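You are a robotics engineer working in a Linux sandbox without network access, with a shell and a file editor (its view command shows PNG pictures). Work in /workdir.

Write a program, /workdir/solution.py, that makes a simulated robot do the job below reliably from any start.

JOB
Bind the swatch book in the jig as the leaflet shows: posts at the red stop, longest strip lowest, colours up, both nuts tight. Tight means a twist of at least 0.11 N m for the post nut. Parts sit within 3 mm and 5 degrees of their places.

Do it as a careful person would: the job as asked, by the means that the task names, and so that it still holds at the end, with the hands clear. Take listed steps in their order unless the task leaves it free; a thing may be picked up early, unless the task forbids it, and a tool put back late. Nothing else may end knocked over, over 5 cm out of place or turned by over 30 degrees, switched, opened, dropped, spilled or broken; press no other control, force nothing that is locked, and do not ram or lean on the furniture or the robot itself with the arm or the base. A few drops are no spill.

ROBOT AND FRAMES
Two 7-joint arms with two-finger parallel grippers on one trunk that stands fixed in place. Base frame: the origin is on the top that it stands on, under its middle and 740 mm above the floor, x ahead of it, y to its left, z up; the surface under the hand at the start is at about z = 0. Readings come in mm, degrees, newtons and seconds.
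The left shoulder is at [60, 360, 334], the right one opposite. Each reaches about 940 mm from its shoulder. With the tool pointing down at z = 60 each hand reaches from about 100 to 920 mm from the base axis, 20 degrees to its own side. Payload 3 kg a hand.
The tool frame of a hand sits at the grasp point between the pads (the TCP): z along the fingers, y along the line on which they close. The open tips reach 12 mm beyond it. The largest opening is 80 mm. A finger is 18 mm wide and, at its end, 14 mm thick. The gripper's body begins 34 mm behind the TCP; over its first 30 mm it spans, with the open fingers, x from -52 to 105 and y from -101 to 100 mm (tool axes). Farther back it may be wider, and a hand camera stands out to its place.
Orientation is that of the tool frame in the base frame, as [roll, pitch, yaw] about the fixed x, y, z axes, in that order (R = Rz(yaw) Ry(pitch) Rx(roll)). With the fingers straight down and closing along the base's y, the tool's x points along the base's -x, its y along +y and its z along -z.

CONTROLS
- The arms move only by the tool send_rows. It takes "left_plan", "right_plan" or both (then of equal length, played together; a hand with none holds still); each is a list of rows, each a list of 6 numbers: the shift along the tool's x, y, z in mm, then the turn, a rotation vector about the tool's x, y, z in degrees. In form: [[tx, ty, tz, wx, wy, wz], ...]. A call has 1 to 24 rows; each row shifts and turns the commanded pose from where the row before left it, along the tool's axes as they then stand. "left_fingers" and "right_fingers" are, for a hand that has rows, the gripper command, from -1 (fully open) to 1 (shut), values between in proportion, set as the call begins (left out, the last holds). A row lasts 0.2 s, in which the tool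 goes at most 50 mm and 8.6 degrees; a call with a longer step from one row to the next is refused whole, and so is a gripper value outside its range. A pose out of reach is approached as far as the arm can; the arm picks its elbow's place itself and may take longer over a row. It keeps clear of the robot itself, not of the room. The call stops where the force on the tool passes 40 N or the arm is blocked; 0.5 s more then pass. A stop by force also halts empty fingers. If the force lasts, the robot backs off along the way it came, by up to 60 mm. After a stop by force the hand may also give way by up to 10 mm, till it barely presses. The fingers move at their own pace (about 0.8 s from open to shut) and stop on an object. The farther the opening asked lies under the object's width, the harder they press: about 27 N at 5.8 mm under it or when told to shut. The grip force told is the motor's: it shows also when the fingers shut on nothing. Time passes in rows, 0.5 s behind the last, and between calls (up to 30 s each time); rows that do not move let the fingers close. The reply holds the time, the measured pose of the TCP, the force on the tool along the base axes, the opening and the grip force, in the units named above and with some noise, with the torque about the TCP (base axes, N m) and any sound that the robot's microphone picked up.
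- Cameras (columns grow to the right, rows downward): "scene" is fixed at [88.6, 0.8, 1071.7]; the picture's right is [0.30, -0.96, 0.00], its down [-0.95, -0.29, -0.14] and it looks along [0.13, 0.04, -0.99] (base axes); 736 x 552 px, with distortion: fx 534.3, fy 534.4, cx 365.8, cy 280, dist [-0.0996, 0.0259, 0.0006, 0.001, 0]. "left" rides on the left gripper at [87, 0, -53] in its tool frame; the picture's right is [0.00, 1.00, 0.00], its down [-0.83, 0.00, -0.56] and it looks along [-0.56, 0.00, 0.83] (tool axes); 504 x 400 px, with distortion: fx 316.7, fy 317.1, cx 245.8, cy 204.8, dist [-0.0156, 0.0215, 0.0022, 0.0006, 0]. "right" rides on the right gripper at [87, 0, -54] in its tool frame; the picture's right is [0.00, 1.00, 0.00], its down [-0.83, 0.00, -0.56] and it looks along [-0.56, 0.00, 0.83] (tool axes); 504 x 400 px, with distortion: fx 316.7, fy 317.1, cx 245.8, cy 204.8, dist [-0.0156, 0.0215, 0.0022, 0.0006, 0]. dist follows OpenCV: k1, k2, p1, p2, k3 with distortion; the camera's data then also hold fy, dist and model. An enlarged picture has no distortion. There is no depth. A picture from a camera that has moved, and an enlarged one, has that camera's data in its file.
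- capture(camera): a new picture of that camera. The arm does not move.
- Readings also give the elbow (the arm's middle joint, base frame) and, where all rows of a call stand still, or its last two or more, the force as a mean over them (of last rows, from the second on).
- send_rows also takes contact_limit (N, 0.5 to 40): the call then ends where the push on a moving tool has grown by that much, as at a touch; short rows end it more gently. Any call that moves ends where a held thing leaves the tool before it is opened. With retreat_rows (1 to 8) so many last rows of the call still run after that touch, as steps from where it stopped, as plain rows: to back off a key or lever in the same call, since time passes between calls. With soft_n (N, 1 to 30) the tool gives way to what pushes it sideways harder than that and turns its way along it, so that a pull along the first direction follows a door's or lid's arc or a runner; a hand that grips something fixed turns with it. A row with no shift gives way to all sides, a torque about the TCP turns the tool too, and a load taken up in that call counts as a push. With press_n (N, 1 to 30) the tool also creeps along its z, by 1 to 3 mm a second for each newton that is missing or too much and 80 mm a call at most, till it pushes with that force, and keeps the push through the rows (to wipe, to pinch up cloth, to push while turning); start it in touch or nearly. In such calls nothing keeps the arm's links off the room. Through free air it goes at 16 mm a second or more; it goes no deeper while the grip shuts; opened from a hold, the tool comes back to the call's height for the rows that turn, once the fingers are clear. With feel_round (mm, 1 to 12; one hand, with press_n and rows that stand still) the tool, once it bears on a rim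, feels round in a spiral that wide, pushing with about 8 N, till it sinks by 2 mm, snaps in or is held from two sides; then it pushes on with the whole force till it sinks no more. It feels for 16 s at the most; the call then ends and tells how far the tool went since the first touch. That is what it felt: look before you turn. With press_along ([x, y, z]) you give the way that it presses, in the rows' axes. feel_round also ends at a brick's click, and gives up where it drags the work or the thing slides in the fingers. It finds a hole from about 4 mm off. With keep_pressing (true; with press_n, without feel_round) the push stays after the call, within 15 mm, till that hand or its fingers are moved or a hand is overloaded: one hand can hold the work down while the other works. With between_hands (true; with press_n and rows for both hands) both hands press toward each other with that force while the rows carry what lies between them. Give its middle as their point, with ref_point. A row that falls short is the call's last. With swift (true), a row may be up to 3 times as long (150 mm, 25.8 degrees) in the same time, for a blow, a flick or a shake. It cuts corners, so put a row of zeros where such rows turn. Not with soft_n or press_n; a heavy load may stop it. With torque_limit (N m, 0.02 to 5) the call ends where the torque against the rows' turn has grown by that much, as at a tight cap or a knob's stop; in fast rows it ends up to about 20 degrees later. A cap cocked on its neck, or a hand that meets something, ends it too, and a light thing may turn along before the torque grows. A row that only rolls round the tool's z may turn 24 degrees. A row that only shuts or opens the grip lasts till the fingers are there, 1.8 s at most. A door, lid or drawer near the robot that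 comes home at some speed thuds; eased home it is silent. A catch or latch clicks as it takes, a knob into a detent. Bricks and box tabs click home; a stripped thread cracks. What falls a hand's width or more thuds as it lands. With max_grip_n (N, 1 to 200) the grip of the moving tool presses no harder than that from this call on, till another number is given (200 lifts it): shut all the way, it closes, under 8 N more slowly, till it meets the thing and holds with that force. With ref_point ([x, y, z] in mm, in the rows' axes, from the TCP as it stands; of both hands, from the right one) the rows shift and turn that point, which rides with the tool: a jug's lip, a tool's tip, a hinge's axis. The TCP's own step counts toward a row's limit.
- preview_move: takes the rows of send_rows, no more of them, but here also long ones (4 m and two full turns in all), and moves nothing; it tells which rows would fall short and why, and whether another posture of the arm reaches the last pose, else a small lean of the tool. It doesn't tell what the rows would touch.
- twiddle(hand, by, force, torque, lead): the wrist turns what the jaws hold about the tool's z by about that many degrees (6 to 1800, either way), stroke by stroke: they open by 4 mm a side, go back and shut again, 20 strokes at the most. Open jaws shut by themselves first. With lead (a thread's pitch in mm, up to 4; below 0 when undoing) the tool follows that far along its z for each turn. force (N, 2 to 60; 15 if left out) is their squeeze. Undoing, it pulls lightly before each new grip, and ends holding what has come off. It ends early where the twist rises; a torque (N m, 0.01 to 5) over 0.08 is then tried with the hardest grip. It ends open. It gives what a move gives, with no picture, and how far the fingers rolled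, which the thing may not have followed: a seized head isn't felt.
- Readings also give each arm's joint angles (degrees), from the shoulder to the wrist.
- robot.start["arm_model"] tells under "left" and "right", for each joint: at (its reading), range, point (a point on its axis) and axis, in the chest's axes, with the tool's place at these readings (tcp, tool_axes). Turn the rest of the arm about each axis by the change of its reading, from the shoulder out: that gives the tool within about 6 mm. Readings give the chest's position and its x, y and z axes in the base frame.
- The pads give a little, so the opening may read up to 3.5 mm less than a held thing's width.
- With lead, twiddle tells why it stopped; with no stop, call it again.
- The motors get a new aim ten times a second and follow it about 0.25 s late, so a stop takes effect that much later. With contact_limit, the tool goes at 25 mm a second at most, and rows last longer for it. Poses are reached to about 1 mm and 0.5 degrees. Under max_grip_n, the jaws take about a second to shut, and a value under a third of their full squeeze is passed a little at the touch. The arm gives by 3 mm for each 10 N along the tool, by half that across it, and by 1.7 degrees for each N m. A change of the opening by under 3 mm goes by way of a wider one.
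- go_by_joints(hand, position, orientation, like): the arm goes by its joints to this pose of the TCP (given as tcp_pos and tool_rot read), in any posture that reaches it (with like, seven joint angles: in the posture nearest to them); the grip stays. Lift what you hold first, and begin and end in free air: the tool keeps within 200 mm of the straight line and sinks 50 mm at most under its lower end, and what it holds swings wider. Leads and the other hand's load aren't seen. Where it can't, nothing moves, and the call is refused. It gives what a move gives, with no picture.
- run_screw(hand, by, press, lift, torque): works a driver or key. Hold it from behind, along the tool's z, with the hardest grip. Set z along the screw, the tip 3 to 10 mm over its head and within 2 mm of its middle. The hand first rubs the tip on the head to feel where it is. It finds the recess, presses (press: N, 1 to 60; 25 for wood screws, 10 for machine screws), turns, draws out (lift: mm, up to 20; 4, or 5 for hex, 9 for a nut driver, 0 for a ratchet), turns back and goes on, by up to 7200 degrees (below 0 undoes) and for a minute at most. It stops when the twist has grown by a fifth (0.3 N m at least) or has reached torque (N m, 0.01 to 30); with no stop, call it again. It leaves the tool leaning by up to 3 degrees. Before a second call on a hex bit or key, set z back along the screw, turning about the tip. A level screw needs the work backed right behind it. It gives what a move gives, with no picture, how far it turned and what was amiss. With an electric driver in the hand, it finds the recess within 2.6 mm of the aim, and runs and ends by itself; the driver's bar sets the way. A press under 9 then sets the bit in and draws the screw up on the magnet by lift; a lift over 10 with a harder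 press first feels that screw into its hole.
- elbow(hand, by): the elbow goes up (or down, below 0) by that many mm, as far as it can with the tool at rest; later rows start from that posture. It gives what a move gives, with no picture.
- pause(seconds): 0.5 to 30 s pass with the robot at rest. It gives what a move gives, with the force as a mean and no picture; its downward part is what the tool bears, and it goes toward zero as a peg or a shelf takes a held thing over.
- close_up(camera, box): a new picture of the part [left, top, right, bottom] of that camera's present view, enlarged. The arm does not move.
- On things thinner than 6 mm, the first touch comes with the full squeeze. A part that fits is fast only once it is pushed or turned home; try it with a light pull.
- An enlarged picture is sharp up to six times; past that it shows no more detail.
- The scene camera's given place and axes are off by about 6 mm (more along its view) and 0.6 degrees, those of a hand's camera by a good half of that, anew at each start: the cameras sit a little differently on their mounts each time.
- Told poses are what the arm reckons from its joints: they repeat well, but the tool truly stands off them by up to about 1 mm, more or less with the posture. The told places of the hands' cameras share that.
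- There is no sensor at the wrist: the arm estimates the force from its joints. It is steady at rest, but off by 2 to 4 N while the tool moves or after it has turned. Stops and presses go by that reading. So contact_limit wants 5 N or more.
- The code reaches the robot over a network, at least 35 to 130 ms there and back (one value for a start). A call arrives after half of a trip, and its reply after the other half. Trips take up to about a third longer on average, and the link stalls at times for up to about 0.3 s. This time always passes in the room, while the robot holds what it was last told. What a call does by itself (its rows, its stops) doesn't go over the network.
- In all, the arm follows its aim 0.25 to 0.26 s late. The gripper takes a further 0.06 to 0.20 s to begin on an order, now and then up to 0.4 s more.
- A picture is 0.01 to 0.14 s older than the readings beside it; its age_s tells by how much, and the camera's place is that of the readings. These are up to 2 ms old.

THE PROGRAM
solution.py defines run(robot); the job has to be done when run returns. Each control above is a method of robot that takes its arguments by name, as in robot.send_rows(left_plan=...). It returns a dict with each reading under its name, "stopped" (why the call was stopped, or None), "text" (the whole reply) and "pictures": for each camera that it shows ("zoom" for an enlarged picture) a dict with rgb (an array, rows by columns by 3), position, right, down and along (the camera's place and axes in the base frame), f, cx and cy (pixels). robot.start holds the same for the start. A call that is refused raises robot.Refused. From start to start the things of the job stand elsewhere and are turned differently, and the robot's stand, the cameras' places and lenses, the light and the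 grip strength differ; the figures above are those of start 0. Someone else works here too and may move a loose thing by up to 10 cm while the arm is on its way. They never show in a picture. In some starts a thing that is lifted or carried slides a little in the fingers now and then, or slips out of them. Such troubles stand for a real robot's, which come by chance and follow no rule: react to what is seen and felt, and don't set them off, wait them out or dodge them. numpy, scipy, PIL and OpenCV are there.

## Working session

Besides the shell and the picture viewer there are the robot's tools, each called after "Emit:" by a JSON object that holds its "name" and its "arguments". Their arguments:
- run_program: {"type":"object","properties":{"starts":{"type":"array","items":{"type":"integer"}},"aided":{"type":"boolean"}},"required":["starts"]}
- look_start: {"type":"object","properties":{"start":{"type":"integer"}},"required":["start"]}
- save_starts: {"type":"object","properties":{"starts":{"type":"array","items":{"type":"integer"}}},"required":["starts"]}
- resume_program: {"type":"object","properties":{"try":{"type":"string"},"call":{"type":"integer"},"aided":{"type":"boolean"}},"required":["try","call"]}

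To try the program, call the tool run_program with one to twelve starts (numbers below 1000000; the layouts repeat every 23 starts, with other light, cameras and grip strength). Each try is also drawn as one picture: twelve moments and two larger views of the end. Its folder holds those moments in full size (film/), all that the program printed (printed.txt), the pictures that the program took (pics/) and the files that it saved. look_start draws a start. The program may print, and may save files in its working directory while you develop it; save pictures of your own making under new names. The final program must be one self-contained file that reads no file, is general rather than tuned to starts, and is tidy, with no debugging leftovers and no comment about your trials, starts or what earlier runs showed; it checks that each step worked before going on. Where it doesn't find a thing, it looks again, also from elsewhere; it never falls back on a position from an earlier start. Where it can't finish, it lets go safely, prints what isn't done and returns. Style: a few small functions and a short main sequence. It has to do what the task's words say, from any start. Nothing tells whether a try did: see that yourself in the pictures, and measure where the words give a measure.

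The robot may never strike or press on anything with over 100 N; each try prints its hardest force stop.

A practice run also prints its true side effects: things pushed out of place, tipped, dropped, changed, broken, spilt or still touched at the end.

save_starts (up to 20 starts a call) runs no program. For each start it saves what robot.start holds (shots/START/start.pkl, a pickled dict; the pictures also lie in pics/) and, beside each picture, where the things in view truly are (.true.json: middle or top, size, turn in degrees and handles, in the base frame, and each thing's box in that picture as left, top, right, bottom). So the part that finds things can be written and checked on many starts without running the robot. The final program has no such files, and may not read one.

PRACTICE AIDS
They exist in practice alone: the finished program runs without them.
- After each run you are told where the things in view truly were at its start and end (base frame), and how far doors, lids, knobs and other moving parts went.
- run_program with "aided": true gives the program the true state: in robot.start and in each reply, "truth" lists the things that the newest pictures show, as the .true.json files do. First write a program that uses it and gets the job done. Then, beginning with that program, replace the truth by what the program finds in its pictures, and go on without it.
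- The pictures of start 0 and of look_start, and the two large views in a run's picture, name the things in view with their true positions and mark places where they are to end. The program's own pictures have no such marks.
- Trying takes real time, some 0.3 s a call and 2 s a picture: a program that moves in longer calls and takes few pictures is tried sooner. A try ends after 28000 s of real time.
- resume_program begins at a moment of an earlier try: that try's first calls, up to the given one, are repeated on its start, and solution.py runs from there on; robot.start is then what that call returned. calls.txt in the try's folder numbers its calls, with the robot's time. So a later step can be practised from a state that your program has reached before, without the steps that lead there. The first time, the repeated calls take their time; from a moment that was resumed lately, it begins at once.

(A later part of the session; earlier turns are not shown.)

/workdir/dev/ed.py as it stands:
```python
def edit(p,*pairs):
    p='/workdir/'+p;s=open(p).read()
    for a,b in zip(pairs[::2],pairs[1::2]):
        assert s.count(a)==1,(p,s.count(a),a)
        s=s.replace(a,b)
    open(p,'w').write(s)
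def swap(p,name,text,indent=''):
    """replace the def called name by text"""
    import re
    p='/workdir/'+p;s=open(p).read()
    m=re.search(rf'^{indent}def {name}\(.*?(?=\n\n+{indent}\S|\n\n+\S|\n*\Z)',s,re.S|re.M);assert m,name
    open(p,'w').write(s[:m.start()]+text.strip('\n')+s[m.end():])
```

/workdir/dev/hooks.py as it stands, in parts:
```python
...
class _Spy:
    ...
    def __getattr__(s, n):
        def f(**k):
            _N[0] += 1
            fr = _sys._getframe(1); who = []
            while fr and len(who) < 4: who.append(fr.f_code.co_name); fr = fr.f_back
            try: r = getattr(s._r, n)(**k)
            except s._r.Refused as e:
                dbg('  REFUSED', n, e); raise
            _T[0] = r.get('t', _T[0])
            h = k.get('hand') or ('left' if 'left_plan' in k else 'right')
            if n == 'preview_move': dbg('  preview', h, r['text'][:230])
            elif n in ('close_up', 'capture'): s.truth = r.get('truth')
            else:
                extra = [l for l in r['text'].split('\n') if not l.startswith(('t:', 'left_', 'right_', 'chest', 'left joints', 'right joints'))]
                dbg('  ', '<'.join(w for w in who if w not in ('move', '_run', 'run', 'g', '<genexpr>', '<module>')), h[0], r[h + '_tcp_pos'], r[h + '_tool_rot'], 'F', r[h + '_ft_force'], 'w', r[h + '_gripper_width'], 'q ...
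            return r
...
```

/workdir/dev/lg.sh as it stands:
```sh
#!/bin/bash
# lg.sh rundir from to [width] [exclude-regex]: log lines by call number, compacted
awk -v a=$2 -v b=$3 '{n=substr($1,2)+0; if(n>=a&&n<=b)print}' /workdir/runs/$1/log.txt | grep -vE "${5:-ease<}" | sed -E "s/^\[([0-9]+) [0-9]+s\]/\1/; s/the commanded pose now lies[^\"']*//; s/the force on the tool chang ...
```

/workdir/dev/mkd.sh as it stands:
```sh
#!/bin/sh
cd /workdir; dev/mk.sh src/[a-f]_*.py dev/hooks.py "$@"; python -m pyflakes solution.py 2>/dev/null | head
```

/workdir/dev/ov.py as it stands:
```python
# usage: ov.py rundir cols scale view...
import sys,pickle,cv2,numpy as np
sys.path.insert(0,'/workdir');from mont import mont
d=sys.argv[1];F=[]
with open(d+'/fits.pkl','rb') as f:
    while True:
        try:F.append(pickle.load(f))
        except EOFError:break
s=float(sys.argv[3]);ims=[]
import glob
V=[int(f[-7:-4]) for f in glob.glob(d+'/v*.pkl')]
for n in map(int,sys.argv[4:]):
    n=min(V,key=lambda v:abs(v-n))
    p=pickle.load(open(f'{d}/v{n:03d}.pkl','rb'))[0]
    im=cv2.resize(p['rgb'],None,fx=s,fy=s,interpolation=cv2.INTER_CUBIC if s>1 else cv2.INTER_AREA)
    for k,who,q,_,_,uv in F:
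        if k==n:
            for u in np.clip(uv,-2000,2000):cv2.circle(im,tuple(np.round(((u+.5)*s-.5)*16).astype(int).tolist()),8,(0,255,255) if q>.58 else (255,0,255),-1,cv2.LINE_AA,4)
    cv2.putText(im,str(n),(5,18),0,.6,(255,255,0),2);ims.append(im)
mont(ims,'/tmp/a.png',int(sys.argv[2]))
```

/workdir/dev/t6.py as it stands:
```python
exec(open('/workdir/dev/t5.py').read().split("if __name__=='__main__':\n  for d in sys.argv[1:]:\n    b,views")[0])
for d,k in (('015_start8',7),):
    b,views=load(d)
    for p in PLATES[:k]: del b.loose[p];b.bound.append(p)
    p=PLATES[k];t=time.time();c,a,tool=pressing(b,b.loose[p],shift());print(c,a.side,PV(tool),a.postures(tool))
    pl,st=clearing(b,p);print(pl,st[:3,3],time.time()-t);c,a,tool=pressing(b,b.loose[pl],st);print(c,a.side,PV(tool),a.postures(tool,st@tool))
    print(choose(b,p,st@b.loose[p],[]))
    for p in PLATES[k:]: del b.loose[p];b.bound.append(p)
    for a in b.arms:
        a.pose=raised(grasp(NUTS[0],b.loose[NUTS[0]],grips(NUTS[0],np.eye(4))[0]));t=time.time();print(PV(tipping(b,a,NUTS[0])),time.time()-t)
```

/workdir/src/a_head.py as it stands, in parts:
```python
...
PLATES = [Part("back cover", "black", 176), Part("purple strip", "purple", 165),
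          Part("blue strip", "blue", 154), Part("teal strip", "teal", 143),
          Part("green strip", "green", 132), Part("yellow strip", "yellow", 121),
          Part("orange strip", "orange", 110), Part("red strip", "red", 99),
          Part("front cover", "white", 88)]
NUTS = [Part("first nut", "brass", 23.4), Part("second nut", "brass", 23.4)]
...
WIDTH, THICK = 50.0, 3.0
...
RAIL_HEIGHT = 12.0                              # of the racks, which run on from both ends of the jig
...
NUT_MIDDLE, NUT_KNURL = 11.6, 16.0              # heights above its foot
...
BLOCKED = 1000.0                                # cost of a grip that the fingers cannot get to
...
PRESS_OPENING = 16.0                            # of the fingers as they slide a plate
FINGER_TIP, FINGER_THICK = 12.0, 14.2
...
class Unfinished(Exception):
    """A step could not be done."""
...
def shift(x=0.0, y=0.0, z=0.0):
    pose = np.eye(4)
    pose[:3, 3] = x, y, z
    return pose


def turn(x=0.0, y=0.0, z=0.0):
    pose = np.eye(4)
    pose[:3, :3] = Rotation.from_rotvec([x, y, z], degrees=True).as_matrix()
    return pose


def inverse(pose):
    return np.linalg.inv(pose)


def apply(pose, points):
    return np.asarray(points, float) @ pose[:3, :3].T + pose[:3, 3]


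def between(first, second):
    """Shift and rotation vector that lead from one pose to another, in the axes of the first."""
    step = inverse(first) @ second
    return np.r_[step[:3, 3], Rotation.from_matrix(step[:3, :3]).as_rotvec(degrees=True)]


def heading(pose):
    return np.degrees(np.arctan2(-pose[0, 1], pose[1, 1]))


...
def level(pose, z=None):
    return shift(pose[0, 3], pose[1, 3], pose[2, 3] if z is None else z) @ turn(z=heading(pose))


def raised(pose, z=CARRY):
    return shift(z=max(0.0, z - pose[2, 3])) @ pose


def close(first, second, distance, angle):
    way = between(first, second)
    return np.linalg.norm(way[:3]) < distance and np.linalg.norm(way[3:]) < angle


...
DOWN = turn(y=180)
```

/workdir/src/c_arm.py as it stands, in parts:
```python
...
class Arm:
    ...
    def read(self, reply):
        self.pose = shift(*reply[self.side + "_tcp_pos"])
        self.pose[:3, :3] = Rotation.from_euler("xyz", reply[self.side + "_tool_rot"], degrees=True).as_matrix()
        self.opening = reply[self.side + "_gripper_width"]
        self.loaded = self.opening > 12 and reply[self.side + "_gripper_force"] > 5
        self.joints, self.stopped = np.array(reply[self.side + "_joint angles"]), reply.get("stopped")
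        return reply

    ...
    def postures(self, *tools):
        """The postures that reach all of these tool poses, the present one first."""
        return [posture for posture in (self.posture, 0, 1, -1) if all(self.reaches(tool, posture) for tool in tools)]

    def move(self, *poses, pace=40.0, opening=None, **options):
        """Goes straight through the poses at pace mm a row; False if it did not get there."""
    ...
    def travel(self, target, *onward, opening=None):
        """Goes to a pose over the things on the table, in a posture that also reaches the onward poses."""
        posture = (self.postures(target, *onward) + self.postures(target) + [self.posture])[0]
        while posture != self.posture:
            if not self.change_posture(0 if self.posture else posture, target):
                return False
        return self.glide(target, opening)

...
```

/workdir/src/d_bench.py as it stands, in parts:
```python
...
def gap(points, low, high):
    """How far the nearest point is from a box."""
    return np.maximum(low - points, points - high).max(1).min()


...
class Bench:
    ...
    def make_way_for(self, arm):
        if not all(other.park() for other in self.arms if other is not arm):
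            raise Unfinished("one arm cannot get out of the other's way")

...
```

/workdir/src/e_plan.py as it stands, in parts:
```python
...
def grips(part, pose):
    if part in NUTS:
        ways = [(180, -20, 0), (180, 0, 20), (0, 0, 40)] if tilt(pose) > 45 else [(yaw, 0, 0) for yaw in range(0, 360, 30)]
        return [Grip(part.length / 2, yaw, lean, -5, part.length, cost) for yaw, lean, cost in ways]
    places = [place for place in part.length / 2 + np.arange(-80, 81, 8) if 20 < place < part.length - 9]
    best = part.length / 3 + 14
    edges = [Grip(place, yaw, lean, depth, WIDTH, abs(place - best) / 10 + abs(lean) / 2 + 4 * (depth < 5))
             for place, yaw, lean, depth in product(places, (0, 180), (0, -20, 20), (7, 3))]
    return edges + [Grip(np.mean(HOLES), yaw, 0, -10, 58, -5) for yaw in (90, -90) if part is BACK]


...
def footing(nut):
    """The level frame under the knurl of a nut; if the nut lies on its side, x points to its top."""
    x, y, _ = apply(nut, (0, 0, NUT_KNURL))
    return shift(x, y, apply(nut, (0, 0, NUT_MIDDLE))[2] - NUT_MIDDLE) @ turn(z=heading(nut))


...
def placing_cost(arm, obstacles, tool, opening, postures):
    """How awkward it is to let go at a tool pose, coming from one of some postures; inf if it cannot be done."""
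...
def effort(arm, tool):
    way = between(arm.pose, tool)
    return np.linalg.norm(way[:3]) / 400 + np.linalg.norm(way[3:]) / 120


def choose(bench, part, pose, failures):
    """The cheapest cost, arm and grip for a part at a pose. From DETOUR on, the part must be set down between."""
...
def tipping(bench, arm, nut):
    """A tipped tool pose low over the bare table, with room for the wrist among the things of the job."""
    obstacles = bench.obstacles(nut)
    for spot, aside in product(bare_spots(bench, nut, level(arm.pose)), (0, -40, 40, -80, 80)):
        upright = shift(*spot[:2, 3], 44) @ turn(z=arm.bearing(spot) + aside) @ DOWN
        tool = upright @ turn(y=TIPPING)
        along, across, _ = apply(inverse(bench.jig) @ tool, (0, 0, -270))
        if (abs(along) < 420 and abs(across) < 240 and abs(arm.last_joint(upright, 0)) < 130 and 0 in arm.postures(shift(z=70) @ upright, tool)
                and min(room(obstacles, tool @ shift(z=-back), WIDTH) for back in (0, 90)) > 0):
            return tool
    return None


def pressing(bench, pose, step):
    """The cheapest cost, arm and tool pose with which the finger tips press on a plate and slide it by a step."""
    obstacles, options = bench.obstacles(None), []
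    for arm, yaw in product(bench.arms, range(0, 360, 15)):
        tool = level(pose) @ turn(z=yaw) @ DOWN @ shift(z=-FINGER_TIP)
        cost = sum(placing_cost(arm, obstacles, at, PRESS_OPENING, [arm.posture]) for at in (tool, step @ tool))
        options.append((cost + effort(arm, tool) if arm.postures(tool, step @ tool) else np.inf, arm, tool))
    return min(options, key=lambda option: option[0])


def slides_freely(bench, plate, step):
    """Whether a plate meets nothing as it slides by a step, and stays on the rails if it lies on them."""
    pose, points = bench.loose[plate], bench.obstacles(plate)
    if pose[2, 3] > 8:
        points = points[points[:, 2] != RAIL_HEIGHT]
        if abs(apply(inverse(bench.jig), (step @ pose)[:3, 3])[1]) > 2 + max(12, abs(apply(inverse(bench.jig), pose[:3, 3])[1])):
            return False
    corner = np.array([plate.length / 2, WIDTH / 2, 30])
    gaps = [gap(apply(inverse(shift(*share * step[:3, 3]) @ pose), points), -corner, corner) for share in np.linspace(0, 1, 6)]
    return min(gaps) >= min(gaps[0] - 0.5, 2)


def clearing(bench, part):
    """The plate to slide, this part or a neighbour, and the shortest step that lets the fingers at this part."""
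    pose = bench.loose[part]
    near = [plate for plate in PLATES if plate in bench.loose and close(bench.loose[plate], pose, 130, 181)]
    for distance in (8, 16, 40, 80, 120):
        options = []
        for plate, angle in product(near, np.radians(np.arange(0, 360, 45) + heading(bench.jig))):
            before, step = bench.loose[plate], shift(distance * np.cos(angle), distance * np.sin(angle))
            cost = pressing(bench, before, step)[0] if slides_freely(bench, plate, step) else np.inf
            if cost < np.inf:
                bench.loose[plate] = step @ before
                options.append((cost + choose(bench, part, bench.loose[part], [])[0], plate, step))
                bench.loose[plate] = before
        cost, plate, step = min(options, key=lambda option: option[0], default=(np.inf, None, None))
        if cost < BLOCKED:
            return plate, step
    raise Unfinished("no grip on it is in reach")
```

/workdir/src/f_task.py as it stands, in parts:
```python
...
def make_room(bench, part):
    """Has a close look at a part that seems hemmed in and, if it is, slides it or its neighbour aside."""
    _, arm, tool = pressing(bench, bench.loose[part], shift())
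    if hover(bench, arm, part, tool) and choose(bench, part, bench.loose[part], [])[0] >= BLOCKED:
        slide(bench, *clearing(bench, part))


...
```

Emit:
{"name": "run_program", "arguments": {"starts": [0,7], "aided": true}}

```text
start 0: the program ran to its end; ended at 329 s after 149 calls; force stops 0; side effects: none; picture: runs/017_start0/film.png
truly, at the start (base frame, mm): back cover middle [192.0, 58.0, 24.0], turned -69.0 degrees; colour strip middle [309.0, -377.0, 13.0], turned 9.0 degrees; colour strip middle [243.0, 382.0, 13.0], turned -10.0 degrees; colour strip middle [270.0, 223.0, 14.0], turned 0.0 degrees; colour strip middle [270.0, 300.0, 14.0], turned 0.0 degrees; colour strip middle [270.0, -225.0, 14.0], turned 0.0 degrees; colour strip middle [270.0, -300.0, 14.0], turned 0.0 degrees; colour strip middle [271.0, 153.0, 14.0], turned -2.0 degrees; front cover middle [180.0, -129.0, 2.0], turned -28.0 degrees; post nut middle [372.0, -265.0, 12.0], turned 149.0 degrees; post nut middle [482.0, -248.0, 12.0], turned 140.0 degrees; green ink can middle [635.0, -330.0, 46.0], turned -87.0 degrees; orange ink can middle [645.0, -465.0, 46.0], turned -80.0 degrees; leaflet middle [603.0, 0.0, 133.0], turned -90.0 degrees; keeper bar middle [335.0, -510.0, 15.0], turned 0.0 degrees; thumb nut middle [400.0, -590.0, 13.0], turned -180.0 degrees
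truly, at the end (base frame, mm): back cover middle [192.0, 58.0, 24.0], turned -69.0 degrees; colour strip middle [309.0, -377.0, 13.0], turned 9.0 degrees; colour strip middle [243.0, 382.0, 13.0], turned -10.0 degrees; colour strip middle [270.0, 223.0, 14.0], turned 0.0 degrees; colour strip middle [270.0, 300.0, 14.0], turned 0.0 degrees; colour strip middle [270.0, -225.0, 14.0], turned 0.0 degrees; colour strip middle [270.0, -300.0, 14.0], turned 0.0 degrees; colour strip middle [271.0, 153.0, 14.0], turned -2.0 degrees; front cover middle [180.0, -129.0, 2.0], turned -28.0 degrees; post nut middle [417.0, -176.0, 12.0], turned 14.0 degrees; post nut middle [482.0, -248.0, 12.0], turned 140.0 degrees; plastic ball middle [197.0, -667.0, 16.0], turned -90.0 degrees; steel ball middle [197.0, -625.0, 16.0], turned -90.0 degrees; thumb nut middle [400.0, -658.0, 13.0], turned -180.0 degrees; thumb nut middle [400.0, -590.0, 13.0], turned -180.0 degrees; keeper bar middle [335.0, -510.0, 15.0], turned 0.0 degrees

start 7: the program crashed; ended at 101 s after 32 calls; force stops 0; side effects: none; picture: runs/017_start7/film.png
truly, at the start (base frame, mm): back cover middle [411.0, 401.0, 19.0], turned -43.0 degrees; colour strip middle [192.0, -101.0, 9.0], turned 18.0 degrees; colour strip middle [229.0, 697.0, 11.0], turned 5.0 degrees; colour strip middle [272.0, 532.0, 14.0], turned 0.0 degrees; colour strip middle [270.0, 600.0, 14.0], turned 0.0 degrees; colour strip middle [270.0, 75.0, 14.0], turned 0.0 degrees; colour strip middle [264.0, 8.0, 14.0], turned -2.0 degrees; colour strip middle [258.0, 449.0, 14.0], turned 5.0 degrees; front cover middle [270.0, 150.0, 14.0], turned 0.0 degrees; post nut middle [409.0, 153.0, 12.0], turned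 79.0 degrees; post nut middle [361.0, 169.0, 12.0], turned 136.0 degrees; green ink can middle [635.0, -30.0, 46.0], turned -87.0 degrees; leaflet middle [604.0, 300.0, 133.0], turned -90.0 degrees; orange ink can middle [645.0, -165.0, 46.0], turned -80.0 degrees
truly, at the end (base frame, mm): back cover middle [411.0, 401.0, 19.0], turned -43.0 degrees; colour strip middle [192.0, -101.0, 9.0], turned 18.0 degrees; colour strip middle [229.0, 697.0, 11.0], turned 5.0 degrees; colour strip middle [272.0, 532.0, 14.0], turned 0.0 degrees; colour strip middle [270.0, 600.0, 14.0], turned 0.0 degrees; colour strip middle [270.0, 75.0, 14.0], turned 0.0 degrees; colour strip middle [264.0, 8.0, 14.0], turned -2.0 degrees; colour strip middle [258.0, 449.0, 14.0], turned 5.0 degrees; front cover middle [270.0, 150.0, 14.0], turned 0.0 degrees; post nut middle [409.0, 153.0, 12.0], turned 79.0 degrees; post nut middle [329.0, 131.0, 12.0], turned 160.0 degrees; leaflet middle [604.0, 300.0, 133.0], turned -90.0 degrees; rubber wheel middle [403.0, -691.0, 22.0], turned -90.0 degrees; brush wheel middle [403.0, -611.0, 22.0], turned -90.0 degrees; green ink can middle [635.0, -30.0, 46.0], turned -87.0 degrees; keeper bar middle [335.0, -210.0, 15.0], turned 0.0 degrees
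Traceback (most recent call last):
  File "solution.py", line 1303, in run
    try: _run(_Spy(robot))
         ~~~~^^^^^^^^^^^^^
  File "solution.py", line 1317, in _run
    arm, held = fetch(bench, nut, fails)
                ~~~~~^^^^^^^^^^^^^^^^^^^
  File "solution.py", line 1027, in fetch
    make_room(bench, part)
    ~~~~~~~~~^^^^^^^^^^^^^
  File "solution.py", line 1296, in g
    r = f(*a, **k); dbg('>>', name, *[_show(x) for x in a if isinstance(x, (Arm, Part))], '->', _show(r)); return r
  File "solution.py", line 1018, in make_room
    slide(bench, *clearing(bench, part))
                  ~~~~~~~~^^^^^^^^^^^^^
  File "solution.py", line 1296, in g
    r = f(*a, **k); dbg('>>', name, *[_show(x) for x in a if isinstance(x, (Arm, Part))], '->', _show(r)); return r
  File "solution.py", line 958, in clearing
    raise Unfinished("no grip on it is in reach")
<run_path>.Unfinished: no grip on it is in reach
```

```bash
cd /workdir && for d in 017_start0 017_start7; do dev/lg.sh $d 12 270 190 'ease<|pick<|glide<|search<|choose|FIT |note_jig|calibrate|swing|fingers' | grep -E 'TRUTH|>>|cl6|SHORT|STOP' | sed -E "s/'name': 'post nut' //g; s/'box': [^]]*\]//g; s/'size': [^]]*\]//g; s/'foot_top_z[^}]*//g" | head -45; done
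```

```text
23 >> pick right0 second nut -> [-0.11 -0.22 17.61 -0.2 179.54]
23 >> tipping right0 second nut -> [420. -280. 44. 92.56 110. ]
26 tip_over r [419.1 -280.0 33.1] [179.6 -69.6 -86.7] w 23.0 q [13 38 22 131 -63 87 -5] {cl6} ["stopped in row 10 (right hand): LIMIT; "] STOP
31 TRUTH [{'centre': [417.0 -281.0 12.0]  'yaw': -173.0 'tilt': 90 } {
45 >> pick left0 second nut -> [-18.68 -0.57 11.26 -178.65 109.98]
45 >> tipping left0 second nut -> [420. -200. 44. -137.26 110. ]
48 tip_over l [420.5 -199.6 33.5] [-179.6 -69.9 42.3] w 22.7 q [67 70 10 62 -67 98 -40] {cl6} ["stopped in row 11 (left hand): LIMIT; "] STOP
53 TRUTH [{'centre': [424.0 -197.0 12.0]  'yaw': -179.0 'tilt': 0 } {'c
65 >> pick left0 second nut -> [0.71 -0.08 15.85 0.4 179.99]
65 >> tipping left0 second nut -> [440. -200. 44. -135.83 110. ]
68 tip_over l [440.0 -200.0 33.0] [-179.5 -69.7 43.7] w 23.0 q [68 73 7 58 -64 98 -42] {cl6} ["stopped in row 11 (left hand): LIMIT; "] STOP
73 TRUTH [{'centre': [438.0 -197.0 12.0]  'yaw': 141.0 'tilt': 90 } {'
87 >> pick right0 second nut -> [-15.58 0.19 4.16 179.5 89.98]
87 >> tipping right0 second nut -> [420. -200. 44. 103.99 110. ]
90 tip_over r [420.7 -200.5 33.5] [-179.9 -69.9 -76.0] w 22.7 q [13 44 32 126 -69 96 -5] {cl6} ["stopped in row 11 (right hand): LIMIT; "] STOP
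95 TRUTH [{'centre': [420.0 -199.0 12.0]  'yaw': 117.0 'tilt': 0 } {'ce
107 >> pick right0 second nut -> [0.78 -0.29 17.23 29.6 179.85]
107 >> tipping right0 second nut -> [420. -200. 44. 103.99 110. ]
110 tip_over r [419.9 -200.4 33.5] [179.9 -69.7 -75.6] w 23.2 q [11 45 34 126 -70 97 -5] {cl6} ["stopped in row 10 (right hand): LIMIT; "] STOP
115 TRUTH [{'centre': [411.0 -181.0 12.0]  'yaw': -155.0 'tilt': 180 } {
140 >> pick right0 second nut -> [0.29 -0.12 -6.94 -0.1 0.01]
140 >> tipping right0 second nut -> [420. -180. 44. 106.59 110. ]
143 tip_over r [420.5 -179.6 33.6] [-179.9 -70.0 -73.1] w 22.7 q [18 44 30 125 -68 95 -6] {cl6} ["stopped in row 10 (right hand): LIMIT; "] STOP
148 TRUTH [{'centre': [417.0 -176.0 12.0]  'yaw': 14.0 'tilt': 90 } {'
23 >> pick left0 first nut -> [-0.04 -0.01 16.84 30.1 179.49]
23 >> tipping left0 first nut -> [360. 120. 44. -118.65 110. ]
30 TRUTH [{'centre': [409.0 153.0 12.0]  'yaw': 79.0 'tilt': 0 } {'centr
```

```bash
cd /workdir && python - <<'E'
exec(open('dev/ed.py').read())
f='src/e_plan.py'
edit(f,'shift(*spot[:2, 3], 44)','shift(*spot[:2, 3], 39)','(180, 0, 20), (0, 0, 40)','(180, 0, 12), (0, 0, 35)')
swap(f,'pressing','''
def top_of(part, pose):
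    return footing(pose) @ shift(z=2 * NUT_MIDDLE) if part in NUTS else level(pose)


def pressing(bench, part, step):
    """The cheapest cost, arm and tool pose with which the finger tips press on a part and slide it by a step."""
    obstacles, options = bench.obstacles(None), []
    for arm, yaw in product(bench.arms, range(0, 360, 15)):
        tool = top_of(part, bench.loose[part]) @ turn(z=yaw) @ DOWN @ shift(z=-FINGER_TIP)
        cost = sum(placing_cost(arm, obstacles, at, PRESS_OPENING, [arm.posture]) for at in (tool, step @ tool))
        options.append((cost + effort(arm, tool) if arm.postures(tool, step @ tool) else np.inf, arm, tool))
    return min(options, key=lambda option: option[0])
''')
swap(f,'slides_freely','''
def slides_freely(bench, part, step):
    """Whether a part meets nothing as it slides by a step, and stays on the rails if it lies on them."""
    pose, points = top_of(part, bench.loose[part]), bench.obstacles(part)
    if part in PLATES and pose[2, 3] > 8:
        points = points[points[:, 2] != RAIL_HEIGHT]
        before, after = (abs(between(bench.jig, at)[1]) for at in (pose, step @ pose))
        if after > max(14, before + 2):
            return False
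    corner = np.array([part.length / 2, min(part.length, WIDTH) / 2, 50])
    gaps = [gap(apply(inverse(shift(*share * step[:3, 3]) @ pose), points), -corner, corner) for share in np.linspace(0, 1, 6)]
    return min(gaps) >= min(gaps[0] - 0.5, 2)
''')
swap(f,'clearing','''
def clearing(bench, part):
    """What to slide, this part or a neighbour, and the shortest step that lets the fingers at this part."""
    near = [other for other, pose in bench.loose.items() if close(pose, bench.loose[part], 130, 181)]
    for distance in (10, 20, 40, 80, 120):
        options = []
        for other, angle in product(near, np.radians(np.arange(0, 360, 45) + heading(bench.jig))):
            before, step = bench.loose[other], shift(distance * np.cos(angle), distance * np.sin(angle))
            cost = pressing(bench, other, step)[0] if slides_freely(bench, other, step) else np.inf
            if cost < np.inf:
                bench.loose[other] = step @ before
                options.append((cost + choose(bench, part, bench.loose[part], [])[0], other, step))
                bench.loose[other] = before
        cost, other, step = min(options, key=lambda option: option[0], default=(np.inf, None, None))
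        if cost < BLOCKED:
            return other, step
    raise Unfinished("no grip on it is in reach")
''')
f='src/f_task.py'
swap(f,'slide','''
def slide(bench, part, step):
    """Presses the finger tips on a part and slides it along."""
    _, arm, tool = pressing(bench, part, step)
    bench.make_way_for(arm)
    if arm.travel(shift(z=10) @ tool, tool, step @ tool, opening=PRESS_OPENING):
        arm.move(shift(z=-5) @ tool, pace=2, contact_limit=6)
        arm.move(arm.pose, arm.pose, arm.pose, step @ arm.pose, pace=3, press_n=7)
        bench.loose[part] = step @ bench.loose[part]
    arm.move(raised(arm.pose), pace=15)
''')
edit(f,'pressing(bench, bench.loose[part], shift())','pressing(bench, part, shift())')
edit('dev/hooks.py',"elif n in ('close_up', 'capture'): s.truth = r.get('truth')","""elif n in ('close_up', 'capture'):
                s.truth = r.get('truth')
                if s.truth: print(_N[0], [(t['name'][:4] + str(max(t['size'])), t.get('centre'), t.get('yaw'), t.get('tilt')) for t in s.truth if t['name'] in ('back cover', 'front cover', 'colour strip', 'post nut')], file=open('truth.txt', 'a'))""")
E
dev/mkd.sh; python dev/t6.py
```

```text
Traceback (most recent call last):
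  File "/workdir/dev/t6.py", line 5, in <module>
    p=PLATES[k];t=time.time();c,a,tool=pressing(b,b.loose[p],shift());print(c,a.side,PV(tool),a.postures(tool))
                                       ~~~~~~~~^^^^^^^^^^^^^^^^^^^^^^
  File "/workdir/src/e_plan.py", line 152, in pressing
    tool = top_of(part, bench.loose[part]) @ turn(z=yaw) @ DOWN @ shift(z=-FINGER_TIP)
                        ~~~~~~~~~~~^^^^^^
TypeError: unhashable type: 'numpy.ndarray'
```

Emit:
{"name": "run_program", "arguments": {"starts": [2,3,4,6,7,8], "aided": true}}

```text
start 2: the program ran to its end; ended at 661 s after 534 calls; force stops 0; side effects: none; picture: runs/018_start2/film.png
truly, at the start (base frame, mm): back cover middle [389.0, 272.0, 28.0], turned 143.0 degrees; colour strip middle [321.0, -82.0, 11.0], turned -6.0 degrees; colour strip middle [276.0, 697.0, 14.0], turned -5.0 degrees; colour strip middle [237.0, 526.0, 12.0], turned -2.0 degrees; colour strip middle [270.0, 600.0, 14.0], turned 0.0 degrees; colour strip middle [270.0, 75.0, 14.0], turned 0.0 degrees; colour strip middle [270.0, 0.0, 14.0], turned 0.0 degrees; colour strip middle [277.0, 450.0, 14.0], turned -1.0 degrees; front cover middle [270.0, 150.0, 14.0], turned 0.0 degrees; post nut middle [359.0, 142.0, 12.0], turned 147.0 degrees; post nut middle [473.0, 70.0, 12.0], turned 55.0 degrees; green ink can middle [635.0, -30.0, 46.0], turned -87.0 degrees; leaflet middle [604.0, 300.0, 133.0], turned -90.0 degrees; orange ink can middle [645.0, -165.0, 46.0], turned -80.0 degrees
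truly, at the end (base frame, mm): back cover middle [270.0, 299.0, 35.0], turned -90.0 degrees; colour strip middle [270.0, 304.0, 21.0], turned -89.0 degrees; colour strip middle [269.0, 310.0, 24.0], turned -91.0 degrees; colour strip middle [269.0, 315.0, 27.0], turned -91.0 degrees; colour strip middle [270.0, 321.0, 30.0], turned -90.0 degrees; colour strip middle [271.0, 326.0, 33.0], turned -90.0 degrees; colour strip middle [270.0, 332.0, 36.0], turned -91.0 degrees; colour strip middle [270.0, 337.0, 39.0], turned -90.0 degrees; front cover middle [270.0, 343.0, 42.0], turned -90.0 degrees; post nut middle [359.0, 142.0, 12.0], turned 147.0 degrees; post nut middle [473.0, 70.0, 12.0], turned 55.0 degrees; rubber wheel middle [403.0, -691.0, 22.0], turned -90.0 degrees; brush wheel middle [403.0, -611.0, 22.0], turned -90.0 degrees; plastic ball middle [197.0, -367.0, 16.0], turned -90.0 degrees
Stopped at: front cover (I could not bring it to its place). Not done: front cover, first nut, second nut, tightening the nuts.

start 3: the program ran to its end; ended at 1082 s after 718 calls; force stops 1, the hardest at 40 N; side effects: none; picture: runs/018_start3/film.png
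truly, at the start (base frame, mm): back cover middle [429.0, 599.0, 19.0], turned 88.0 degrees; colour strip middle [333.0, -13.0, 8.0], turned 19.0 degrees; colour strip middle [228.0, 805.0, 11.0], turned 8.0 degrees; colour strip middle [270.0, 625.0, 14.0], turned 0.0 degrees; colour strip middle [268.0, 711.0, 14.0], turned -1.0 degrees; colour strip middle [270.0, 175.0, 14.0], turned 0.0 degrees; colour strip middle [266.0, 109.0, 14.0], turned 0.0 degrees; colour strip middle [270.0, 550.0, 14.0], turned 0.0 degrees; front cover middle [383.0, 284.0, 2.0], turned 13.0 degrees; post nut middle [442.0, 203.0, 12.0], turned -119.0 degrees; post nut middle [369.0, 143.0, 12.0], turned -21.0 degrees; green ink can middle [635.0, 70.0, 46.0], turned -87.0 degrees; orange ink can middle [645.0, -65.0, 46.0], turned -80.0 degrees; thumb nut middle [400.0, -190.0, 13.0], turned 180.0 degrees; keeper bar middle [335.0, -110.0, 15.0], turned 0.0 degrees; leaflet middle [590.0, 363.0, 133.0], turned -88.0 degrees
truly, at the end (base frame, mm): back cover middle [269.0, 401.0, 35.0], turned -90.0 degrees; colour strip middle [269.0, 406.0, 21.0], turned -90.0 degrees; colour strip middle [269.0, 412.0, 24.0], turned -90.0 degrees; colour strip middle [269.0, 417.0, 27.0], turned -90.0 degrees; colour strip middle [269.0, 422.0, 30.0], turned -90.0 degrees; colour strip middle [270.0, 428.0, 33.0], turned -90.0 degrees; colour strip middle [270.0, 434.0, 36.0], turned -90.0 degrees; colour strip middle [269.0, 440.0, 39.0], turned -90.0 degrees; front cover middle [269.0, 445.0, 42.0], turned -90.0 degrees; post nut middle [442.0, 203.0, 12.0], turned -119.0 degrees; post nut middle [361.0, 195.0, 12.0], turned 0.0 degrees; rubber wheel middle [403.0, -591.0, 22.0], turned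 -90.0 degrees; brush wheel middle [403.0, -511.0, 22.0], turned -90.0 degrees
Stopped at: first nut (I could not bring it to its place). Not done: first nut, second nut, tightening the nuts.

start 4: the program ran to its end; ended at 946 s after 511 calls; force stops 0; side effects: none; picture: runs/018_start4/film.png
truly, at the start (base frame, mm): back cover middle [364.0, 453.0, 25.0], turned -104.0 degrees; colour strip middle [253.0, -108.0, 11.0], turned -10.0 degrees; colour strip middle [335.0, 700.0, 10.0], turned -12.0 degrees; colour strip middle [270.0, 525.0, 14.0], turned 0.0 degrees; colour strip middle [270.0, 600.0, 14.0], turned 0.0 degrees; colour strip middle [270.0, 75.0, 14.0], turned 0.0 degrees; colour strip middle [270.0, 0.0, 14.0], turned 0.0 degrees; colour strip middle [270.0, 450.0, 14.0], turned 0.0 degrees; front cover middle [274.0, 151.0, 14.0], turned 2.0 degrees; post nut middle [430.0, 171.0, 12.0], turned 143.0 degrees; post nut middle [384.0, 125.0, 12.0], turned -171.0 degrees; green ink can middle [635.0, -30.0, 46.0], turned -87.0 degrees; leaflet middle [584.0, 340.0, 133.0], turned -91.0 degrees; orange ink can middle [645.0, -165.0, 46.0], turned -80.0 degrees; keeper bar middle [335.0, -210.0, 15.0], turned 0.0 degrees
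truly, at the end (base frame, mm): back cover middle [270.0, 300.0, 35.0], turned -90.0 degrees; colour strip middle [270.0, 305.0, 22.0], turned -91.0 degrees; colour strip middle [270.0, 310.0, 24.0], turned -91.0 degrees; colour strip middle [270.0, 316.0, 27.0], turned -91.0 degrees; colour strip middle [270.0, 321.0, 30.0], turned -91.0 degrees; colour strip middle [270.0, 327.0, 33.0], turned -91.0 degrees; colour strip middle [270.0, 332.0, 36.0], turned -91.0 degrees; colour strip middle [270.0, 338.0, 39.0], turned -91.0 degrees; front cover middle [270.0, 343.0, 42.0], turned -91.0 degrees; post nut middle [191.0, 301.0, 12.0], turned 100.0 degrees; post nut middle [270.0, 372.0, 55.0], turned -74.0 degrees; rubber wheel middle [403.0, -691.0, 22.0], turned -90.0 degrees; brush wheel middle [403.0, -611.0, 22.0], turned -90.0 degrees
Stopped at: second nut (I could not bring it to its place). Not done: second nut, tightening the nuts.

start 6: the program ran to its end; ended at 1063 s after 413 calls; force stops 0; side effects: none; picture: runs/018_start6/film.png
truly, at the start (base frame, mm): back cover middle [424.0, 259.0, 26.0], turned -86.0 degrees; colour strip middle [334.0, -102.0, 10.0], turned -10.0 degrees; colour strip middle [256.0, 678.0, 14.0], turned -1.0 degrees; colour strip middle [223.0, 531.0, 11.0], turned -1.0 degrees; colour strip middle [270.0, 600.0, 14.0], turned 0.0 degrees; colour strip middle [270.0, 75.0, 14.0], turned 0.0 degrees; colour strip middle [270.0, 0.0, 14.0], turned 0.0 degrees; colour strip middle [274.0, 458.0, 14.0], turned 3.0 degrees; front cover middle [243.0, 152.0, 13.0], turned 2.0 degrees; post nut middle [450.0, 120.0, 12.0], turned -175.0 degrees; post nut middle [377.0, 127.0, 12.0], turned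 -5.0 degrees; green ink can middle [635.0, -30.0, 46.0], turned -87.0 degrees; leaflet middle [591.0, 290.0, 133.0], turned -89.0 degrees; orange ink can middle [645.0, -165.0, 46.0], turned -80.0 degrees
truly, at the end (base frame, mm): back cover middle [270.0, 300.0, 35.0], turned -90.0 degrees; colour strip middle [270.0, 306.0, 21.0], turned -89.0 degrees; colour strip middle [271.0, 312.0, 24.0], turned -89.0 degrees; colour strip middle [270.0, 317.0, 27.0], turned -89.0 degrees; colour strip middle [270.0, 323.0, 30.0], turned -89.0 degrees; colour strip middle [271.0, 328.0, 33.0], turned -89.0 degrees; colour strip middle [271.0, 334.0, 36.0], turned -89.0 degrees; colour strip middle [270.0, 339.0, 39.0], turned -89.0 degrees; front cover middle [270.0, 345.0, 42.0], turned -89.0 degrees; post nut middle [270.0, 320.0, 55.0], turned -87.0 degrees; post nut middle [270.0, 372.0, 55.0], turned 118.0 degrees; rubber wheel middle [403.0, -691.0, 22.0], turned -90.0 degrees; brush wheel middle [403.0, -611.0, 22.0], turned -90.0 degrees
The swatch book is bound.

start 7: the program ran to its end; ended at 1196 s after 688 calls; force stops 0; side effects: none; picture: runs/018_start7/film.png
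truly, at the start (base frame, mm): back cover middle [411.0, 401.0, 19.0], turned -43.0 degrees; colour strip middle [192.0, -101.0, 9.0], turned 18.0 degrees; colour strip middle [229.0, 697.0, 11.0], turned 5.0 degrees; colour strip middle [272.0, 532.0, 14.0], turned 0.0 degrees; colour strip middle [270.0, 600.0, 14.0], turned 0.0 degrees; colour strip middle [270.0, 75.0, 14.0], turned 0.0 degrees; colour strip middle [264.0, 8.0, 14.0], turned -2.0 degrees; colour strip middle [258.0, 449.0, 14.0], turned 5.0 degrees; front cover middle [270.0, 150.0, 14.0], turned 0.0 degrees; post nut middle [409.0, 153.0, 12.0], turned 79.0 degrees; post nut middle [361.0, 169.0, 12.0], turned 136.0 degrees; green ink can middle [635.0, -30.0, 46.0], turned -87.0 degrees; leaflet middle [604.0, 300.0, 133.0], turned -90.0 degrees; orange ink can middle [645.0, -165.0, 46.0], turned -80.0 degrees
truly, at the end (base frame, mm): back cover middle [271.0, 300.0, 35.0], turned -90.0 degrees; colour strip middle [271.0, 305.0, 22.0], turned -91.0 degrees; colour strip middle [270.0, 310.0, 24.0], turned -91.0 degrees; colour strip middle [270.0, 316.0, 27.0], turned -90.0 degrees; colour strip middle [271.0, 321.0, 30.0], turned -91.0 degrees; colour strip middle [271.0, 328.0, 33.0], turned -90.0 degrees; colour strip middle [271.0, 332.0, 36.0], turned -90.0 degrees; colour strip middle [271.0, 338.0, 39.0], turned -90.0 degrees; front cover middle [271.0, 343.0, 42.0], turned -90.0 degrees; post nut middle [271.0, 372.0, 55.0], turned 174.0 degrees; post nut middle [365.0, 400.0, 12.0], turned 87.0 degrees; rubber wheel middle [403.0, -691.0, 22.0], turned -90.0 degrees; brush wheel middle [403.0, -611.0, 22.0], turned -90.0 degrees; plastic ball middle [197.0, -367.0, 16.0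], turned -90.0 degrees
Stopped at: second nut (I could not bring it to its place). Not done: second nut, tightening the nuts.

start 8: the program ran to its end; ended at 651 s after 475 calls; force stops 1, the hardest at 40 N; side effects: none; picture: runs/018_start8/film.png
truly, at the start (base frame, mm): back cover middle [412.0, 556.0, 19.0], turned 40.0 degrees; colour strip middle [304.0, 17.0, 13.0], turned 3.0 degrees; colour strip middle [274.0, 766.0, 14.0], turned 0.0 degrees; colour strip middle [270.0, 625.0, 14.0], turned 0.0 degrees; colour strip middle [270.0, 700.0, 14.0], turned 0.0 degrees; colour strip middle [270.0, 175.0, 14.0], turned 0.0 degrees; colour strip middle [270.0, 100.0, 14.0], turned 0.0 degrees; colour strip middle [152.0, 491.0, 2.0], turned 0.0 degrees; front cover middle [270.0, 250.0, 14.0], turned 0.0 degrees; post nut middle [369.0, 296.0, 12.0], turned -6.0 degrees; post nut middle [433.0, 149.0, 12.0], turned 125.0 degrees; green ink can middle [635.0, 70.0, 46.0], turned -87.0 degrees; orange ink can middle [645.0, -65.0, 46.0], turned -80.0 degrees; keeper bar middle [335.0, -110.0, 15.0], turned 0.0 degrees; thumb nut middle [400.0, -190.0, 13.0], turned 180.0 degrees; thumb nut middle [400.0, -258.0, 13.0], turned 180.0 degrees
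truly, at the end (base frame, mm): back cover middle [269.0, 400.0, 35.0], turned -90.0 degrees; colour strip middle [270.0, 406.0, 22.0], turned -89.0 degrees; colour strip middle [270.0, 411.0, 25.0], turned -90.0 degrees; colour strip middle [269.0, 416.0, 28.0], turned -90.0 degrees; colour strip middle [269.0, 422.0, 31.0], turned -90.0 degrees; colour strip middle [270.0, 427.0, 34.0], turned -90.0 degrees; colour strip middle [269.0, 432.0, 37.0], turned -92.0 degrees; colour strip middle [152.0, 491.0, 2.0], turned 0.0 degrees; front cover middle [270.0, 250.0, 14.0], turned 0.0 degrees; post nut middle [369.0, 296.0, 12.0], turned -6.0 degrees; post nut middle [433.0, 149.0, 12.0], turned 125.0 degrees; rubber wheel middle [403.0, -591.0, 22.0], turned -90.0 degrees; brush wheel middle [403.0, -511.0, 22.0], turned -90.0 degrees
Stopped at: red strip (I could not bring it to its place). Not done: red strip, front cover, first nut, second nut, tightening the nuts.
```

```bash
cd /workdir; python dev/sm.py $(ls runs | grep ^018); for d in runs/018*; do cat $d/printed.txt | cut -c1-200; done
```

```text
018_start2 | bac@0:search22,l0 pur@60:l0 blu@96:l0 tea@130:l-1 gre@155:l-1 yel@181:l-1 ora@206:l0 red@241:l-1 fro@266:l-1,search294,short308,ref311,ref312,short313,ref316,ref317,short318,make_room318,ref321,ref322,short323.. | end 534 69.68
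018_start3 | bac@0:l0 pur@45:l0,setdown71,l1 blu@113:l0,setdown132,STOP147,l0 tea@173:l-1 gre@198:l0 yel@232:slide251,make_room251,l-1 ora@294:l1,STOP319,LOST319,l-1 red@348:l-1 fro@373:l0 fir@408:l-1,STOP421,LOST421,search425,l0,tip_over449,setdown453,l0,tip_over467,setdown471,l0,tip_over485,setdown489.. | end 718 164.4
018_start4 | bac@0:l0 pur@45:l0,setdown64,l0 blu@99:l0 tea@133:l-1 gre@158:l-1 yel@184:l0 ora@222:l0 red@257:l-1 fro@282:l-1 fir@307:l0,T2187 sec@345:l0,STOP397,TNone,STOP406,slide406,make_room406,slide414,make_room414,short417,short420,short423,make_room423,short424.. | end 511 71.56
018_start6 | bac@0:l0,short35,LAY_IN_JIG35,setdown39,l1,short61,short62 pur@66:l0 blu@101:l-1 tea@126:l-1!,l-1 gre@162:l-1 yel@188:l-1 ora@213:l0 red@247:l1 fro@272:l-1 fir@303:l0,TNone sec@342:l0,T2162,T212,TRY_NUT397,T2,T2,T2 | end 413 59.38
018_start7 | bac@0:l0 pur@49:l0,STOP66,LOST66,l0 blu@99:l0 tea@133:make_room135,l-1 gre@160:l-1,STOP174,LOST174,slide193,make_room193,l1 yel@218:l0 ora@253:l0 red@289:l1 fro@314:l-1 fir@352:l0,T2209 sec@390:l1,STOP411,TNone,l1,tip_over426,setdown430,l1,tip_over444,setdown448,l1,tip_over462,setdown466,l1.. | end 688 131.0
018_start8 | bac@0:l0 pur@42:l0 blu@77:slide88,make_room88,STOP99,l0!,l0 tea@132:STOP145,l0 gre@167:l0 yel@201:l1,STOP230,LOST233,search237,l0,STOP275,THREAD275,setdown279,l-1 ora@306:l0,STOP332,THREAD332,setdown336,l-1,STOP357,THREAD357 red@359:short360,ref362,short363,ref365,short366,make_room366,short367,ref369,short370,ref372,short373,make_room373,short374.. | end 475 80.61
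Stopped at: front cover (I could not bring it to its place). Not done: front cover, first nut, second nut, tightening the nuts.
Stopped at: first nut (I could not bring it to its place). Not done: first nut, second nut, tightening the nuts.
Stopped at: second nut (I could not bring it to its place). Not done: second nut, tightening the nuts.
The swatch book is bound.
Stopped at: second nut (I could not bring it to its place). Not done: second nut, tightening the nuts.
Stopped at: red strip (I could not bring it to its place). Not done: red strip, front cover, first nut, second nut, tightening the nuts.
```

```bash
cd /workdir && dev/lg.sh 018_start2 284 310 200 'ease<|search<|swing'; echo; dev/lg.sh 018_start2 18 30 200 'ease<|swing'; python dev/ov.py runs/018_start2 3 0.8 283 289 293 21 24
```

```text
285 thread<deliver l [269.8 343.3 53.8] [179.8 -0.4 -90.1] w 48.8 q [18 12 -26 160 -146 -10 -131] {cl8} 
286 FIT in_hand front cover view 286 [269.97 343.15 49.65 90. 0.21] q 0.88 moved [-0.14 -0.04 0.09 0.19 -0.06 -0.03]
286 FIT in_hand front cover view 286 [269.96 343.15 49.66 90.01 0.21] q 0.88 moved [-0.14 -0.04 0.1 0.19 -0.06 -0.02]
287 thread<deliver l [269.5 343.2 52.8] [179.6 0.2 -90.5] w 48.8 q [21 13 -28 160 -147 -10 -130] {cl12} 
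287 >> thread left-1 front cover -> True
288 fingers<let_go l [270.0 343.6 52.8] [179.6 0.2 -90.5] w 58.1 q [21 13 -28 160 -147 -10 -130] 
289 let_go<deliver l [270.0 343.8 90.2] [179.7 0.2 -90.5] w 58.1 q [45 7 -46 159 -164 -17 -107] 
290 deliver l [270.1 343.8 89.8] [179.6 0.2 -90.5] w 79.9 q [45 7 -46 159 -163 -17 -107] 
291 FIT sight front cover view 291 [269.93 343.81 44.12 89.98 0.22] q 0.79 moved [0.34 0.08 1.25 0.22 -0.02 0.01]
291 FIT find_part front cover view 291 [269.94 343.83 44.09 89.98 0.23] q 0.79 moved [-3.67 0.06 4.09 0.23 -0.02 -0.02]
291 FIT find_part front cover view 291 [269.92 343.74 44.23 89.98 0.2 ] q 0.81 moved [8.74 0.08 -7.77 0.2 0.01 -0.02]
292 glide<change_posture l [276.7 502.8 113.4] [179.8 0.3 49.7] w 79.9 q [36 22 -82 155 -132 -31 -40] 
293 glide<change_posture l [219.1 552.9 125.8] [180.0 0.1 128.7] w 79.9 q [28 23 -92 157 -133 -33 22] 
296 glide<travel l [360.4 639.5 440.6] [-179.7 -27.0 179.5] w 79.9 q [-58 -14 20 116 -12 99 -39] 
298 glide<travel l [360.3 330.3 438.8] [179.7 -26.8 -179.8] w 79.9 q [-44 -37 37 128 14 110 -17] 
300 glide<travel l [238.9 672.0 299.8] [179.7 0.1 -120.0] w 79.9 q [-75 -33 15 154 9 58 -8] 
301 glide<travel r [354.0 -15.3 433.5] [-179.9 -25.4 177.1] w 79.9 q [35 -8 6 112 18 95 42] 
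302 glide<travel r [359.7 20.0 439.6] [-180.0 -27.0 -180.0] w 79.9 q [36 -2 7 104 19 98 43] 
304 glide<travel r [361.0 -289.7 440.9] [-180.0 -27.0 179.9] w 79.9 q [25 -28 -12 128 2 106 16] 
305 FIT find_part front cover view 297 [268.13 325.56 11.4 -89.14 5.5 ] q 0.68 moved [0.56 1.87 2.4 -8.48 -1.41 -178.98]
305 FIT find_part front cover view 303 [267.2 367.45 10.86 89.27 4.39] q 0.62 moved [-0.05 0.3 1.86 -1.21 -4.22 -0.68]
305 FIT find_part front cover view 305 [600.53 -667.18 11.85 -90.36 5.35] q 0.73 moved [-2.18 -5.53 2.85 1.14 8.3 179.41]
305 >> choose front cover -> (1089.1 right0 (44.0 180 0 7 50.0 0.1))
306 glide<travel r [240.7 -672.2 300.6] [-179.9 0.1 120.0] w 79.9 q [-15 -42 -42 153 -30 64 25] 
307 glide<travel l [440.1 -71.2 186.7] [-179.8 0.1 156.7] w 79.9 q [-73 -30 119 120 35 50 2] 
308 glide<travel l [504.4 -314.4 150.2] [-179.9 0.3 129.4] w 79.9 q [-114 -77 141 26 38 82 0] ['SHORT: row 7 (row 7: the arm is stretched; short by 20.0 mm and 2.0 degrees)'] 
309 glide<travel l [504.5 -314.4 150.4] [-179.9 0.4 129.4] w 79.9 q [-114 -77 141 26 38 82 0] 

18 glide<travel l [427.1 243.1 90.1] [179.8 -11.5 -128.5] w 79.9 q [2 6 14 155 22 25 48] 
19 FIT sight back cover view 19 [387.81 269.75 13.19 -37.55 12.26] q 0.71 moved [-0.83 1.19 0.3 -0.73 -1.59 1.07]
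20 glide<travel l [358.1 639.5 440.5] [-180.0 -26.6 180.0] w 79.9 q [-22 -14 -12 116 -17 100 -32] 
22 glide<travel l [360.7 329.8 439.9] [-180.0 -27.2 180.0] w 79.9 q [-8 -28 10 128 5 107 0] 
24 glide<travel l [239.7 671.5 300.1] [180.0 0.2 -119.9] w 79.9 q [-42 -33 -18 154 -11 58 9] 
25 glide<travel r [359.7 20.5 438.8] [-179.9 -26.9 180.0] w 79.9 q [37 -2 7 104 18 98 43] 
27 glide<travel r [359.6 -290.2 440.3] [-180.0 -26.8 179.9] w 79.9 q [24 -28 -12 128 1 106 15] 
28 FIT find_part back cover view 21 [389.35 273.41 13.46 -37.66 10.87] q 0.81 moved [-2.44 0.2 4.46 0.94 -16.88 177.62]
28 FIT find_part back cover view 23 [389.21 270.23 11.77 -37.39 13.92] q 0.91 moved [2.24 -1.74 2.77 0.78 -21.64 177.39]
28 FIT find_part back cover view 26 [388.73 271.38 13.22 -37.34 10.69] q 0.79 moved [-0.18 -1.84 4.22 1.68 -16.57 178. ]
28 >> choose back cover -> (13.6 left0 (72.0 0 0 7 50.0 0.1))
29 glide<travel r [239.8 -672.4 300.7] [-180.0 0.0 119.9] w 79.9 q [-16 -42 -42 153 -30 64 25] 
30 glide<travel l [401.6 260.4 91.3] [-166.1 0.7 142.9] w 79.9 q [23 2 -8 159 32 26 -51] 
```

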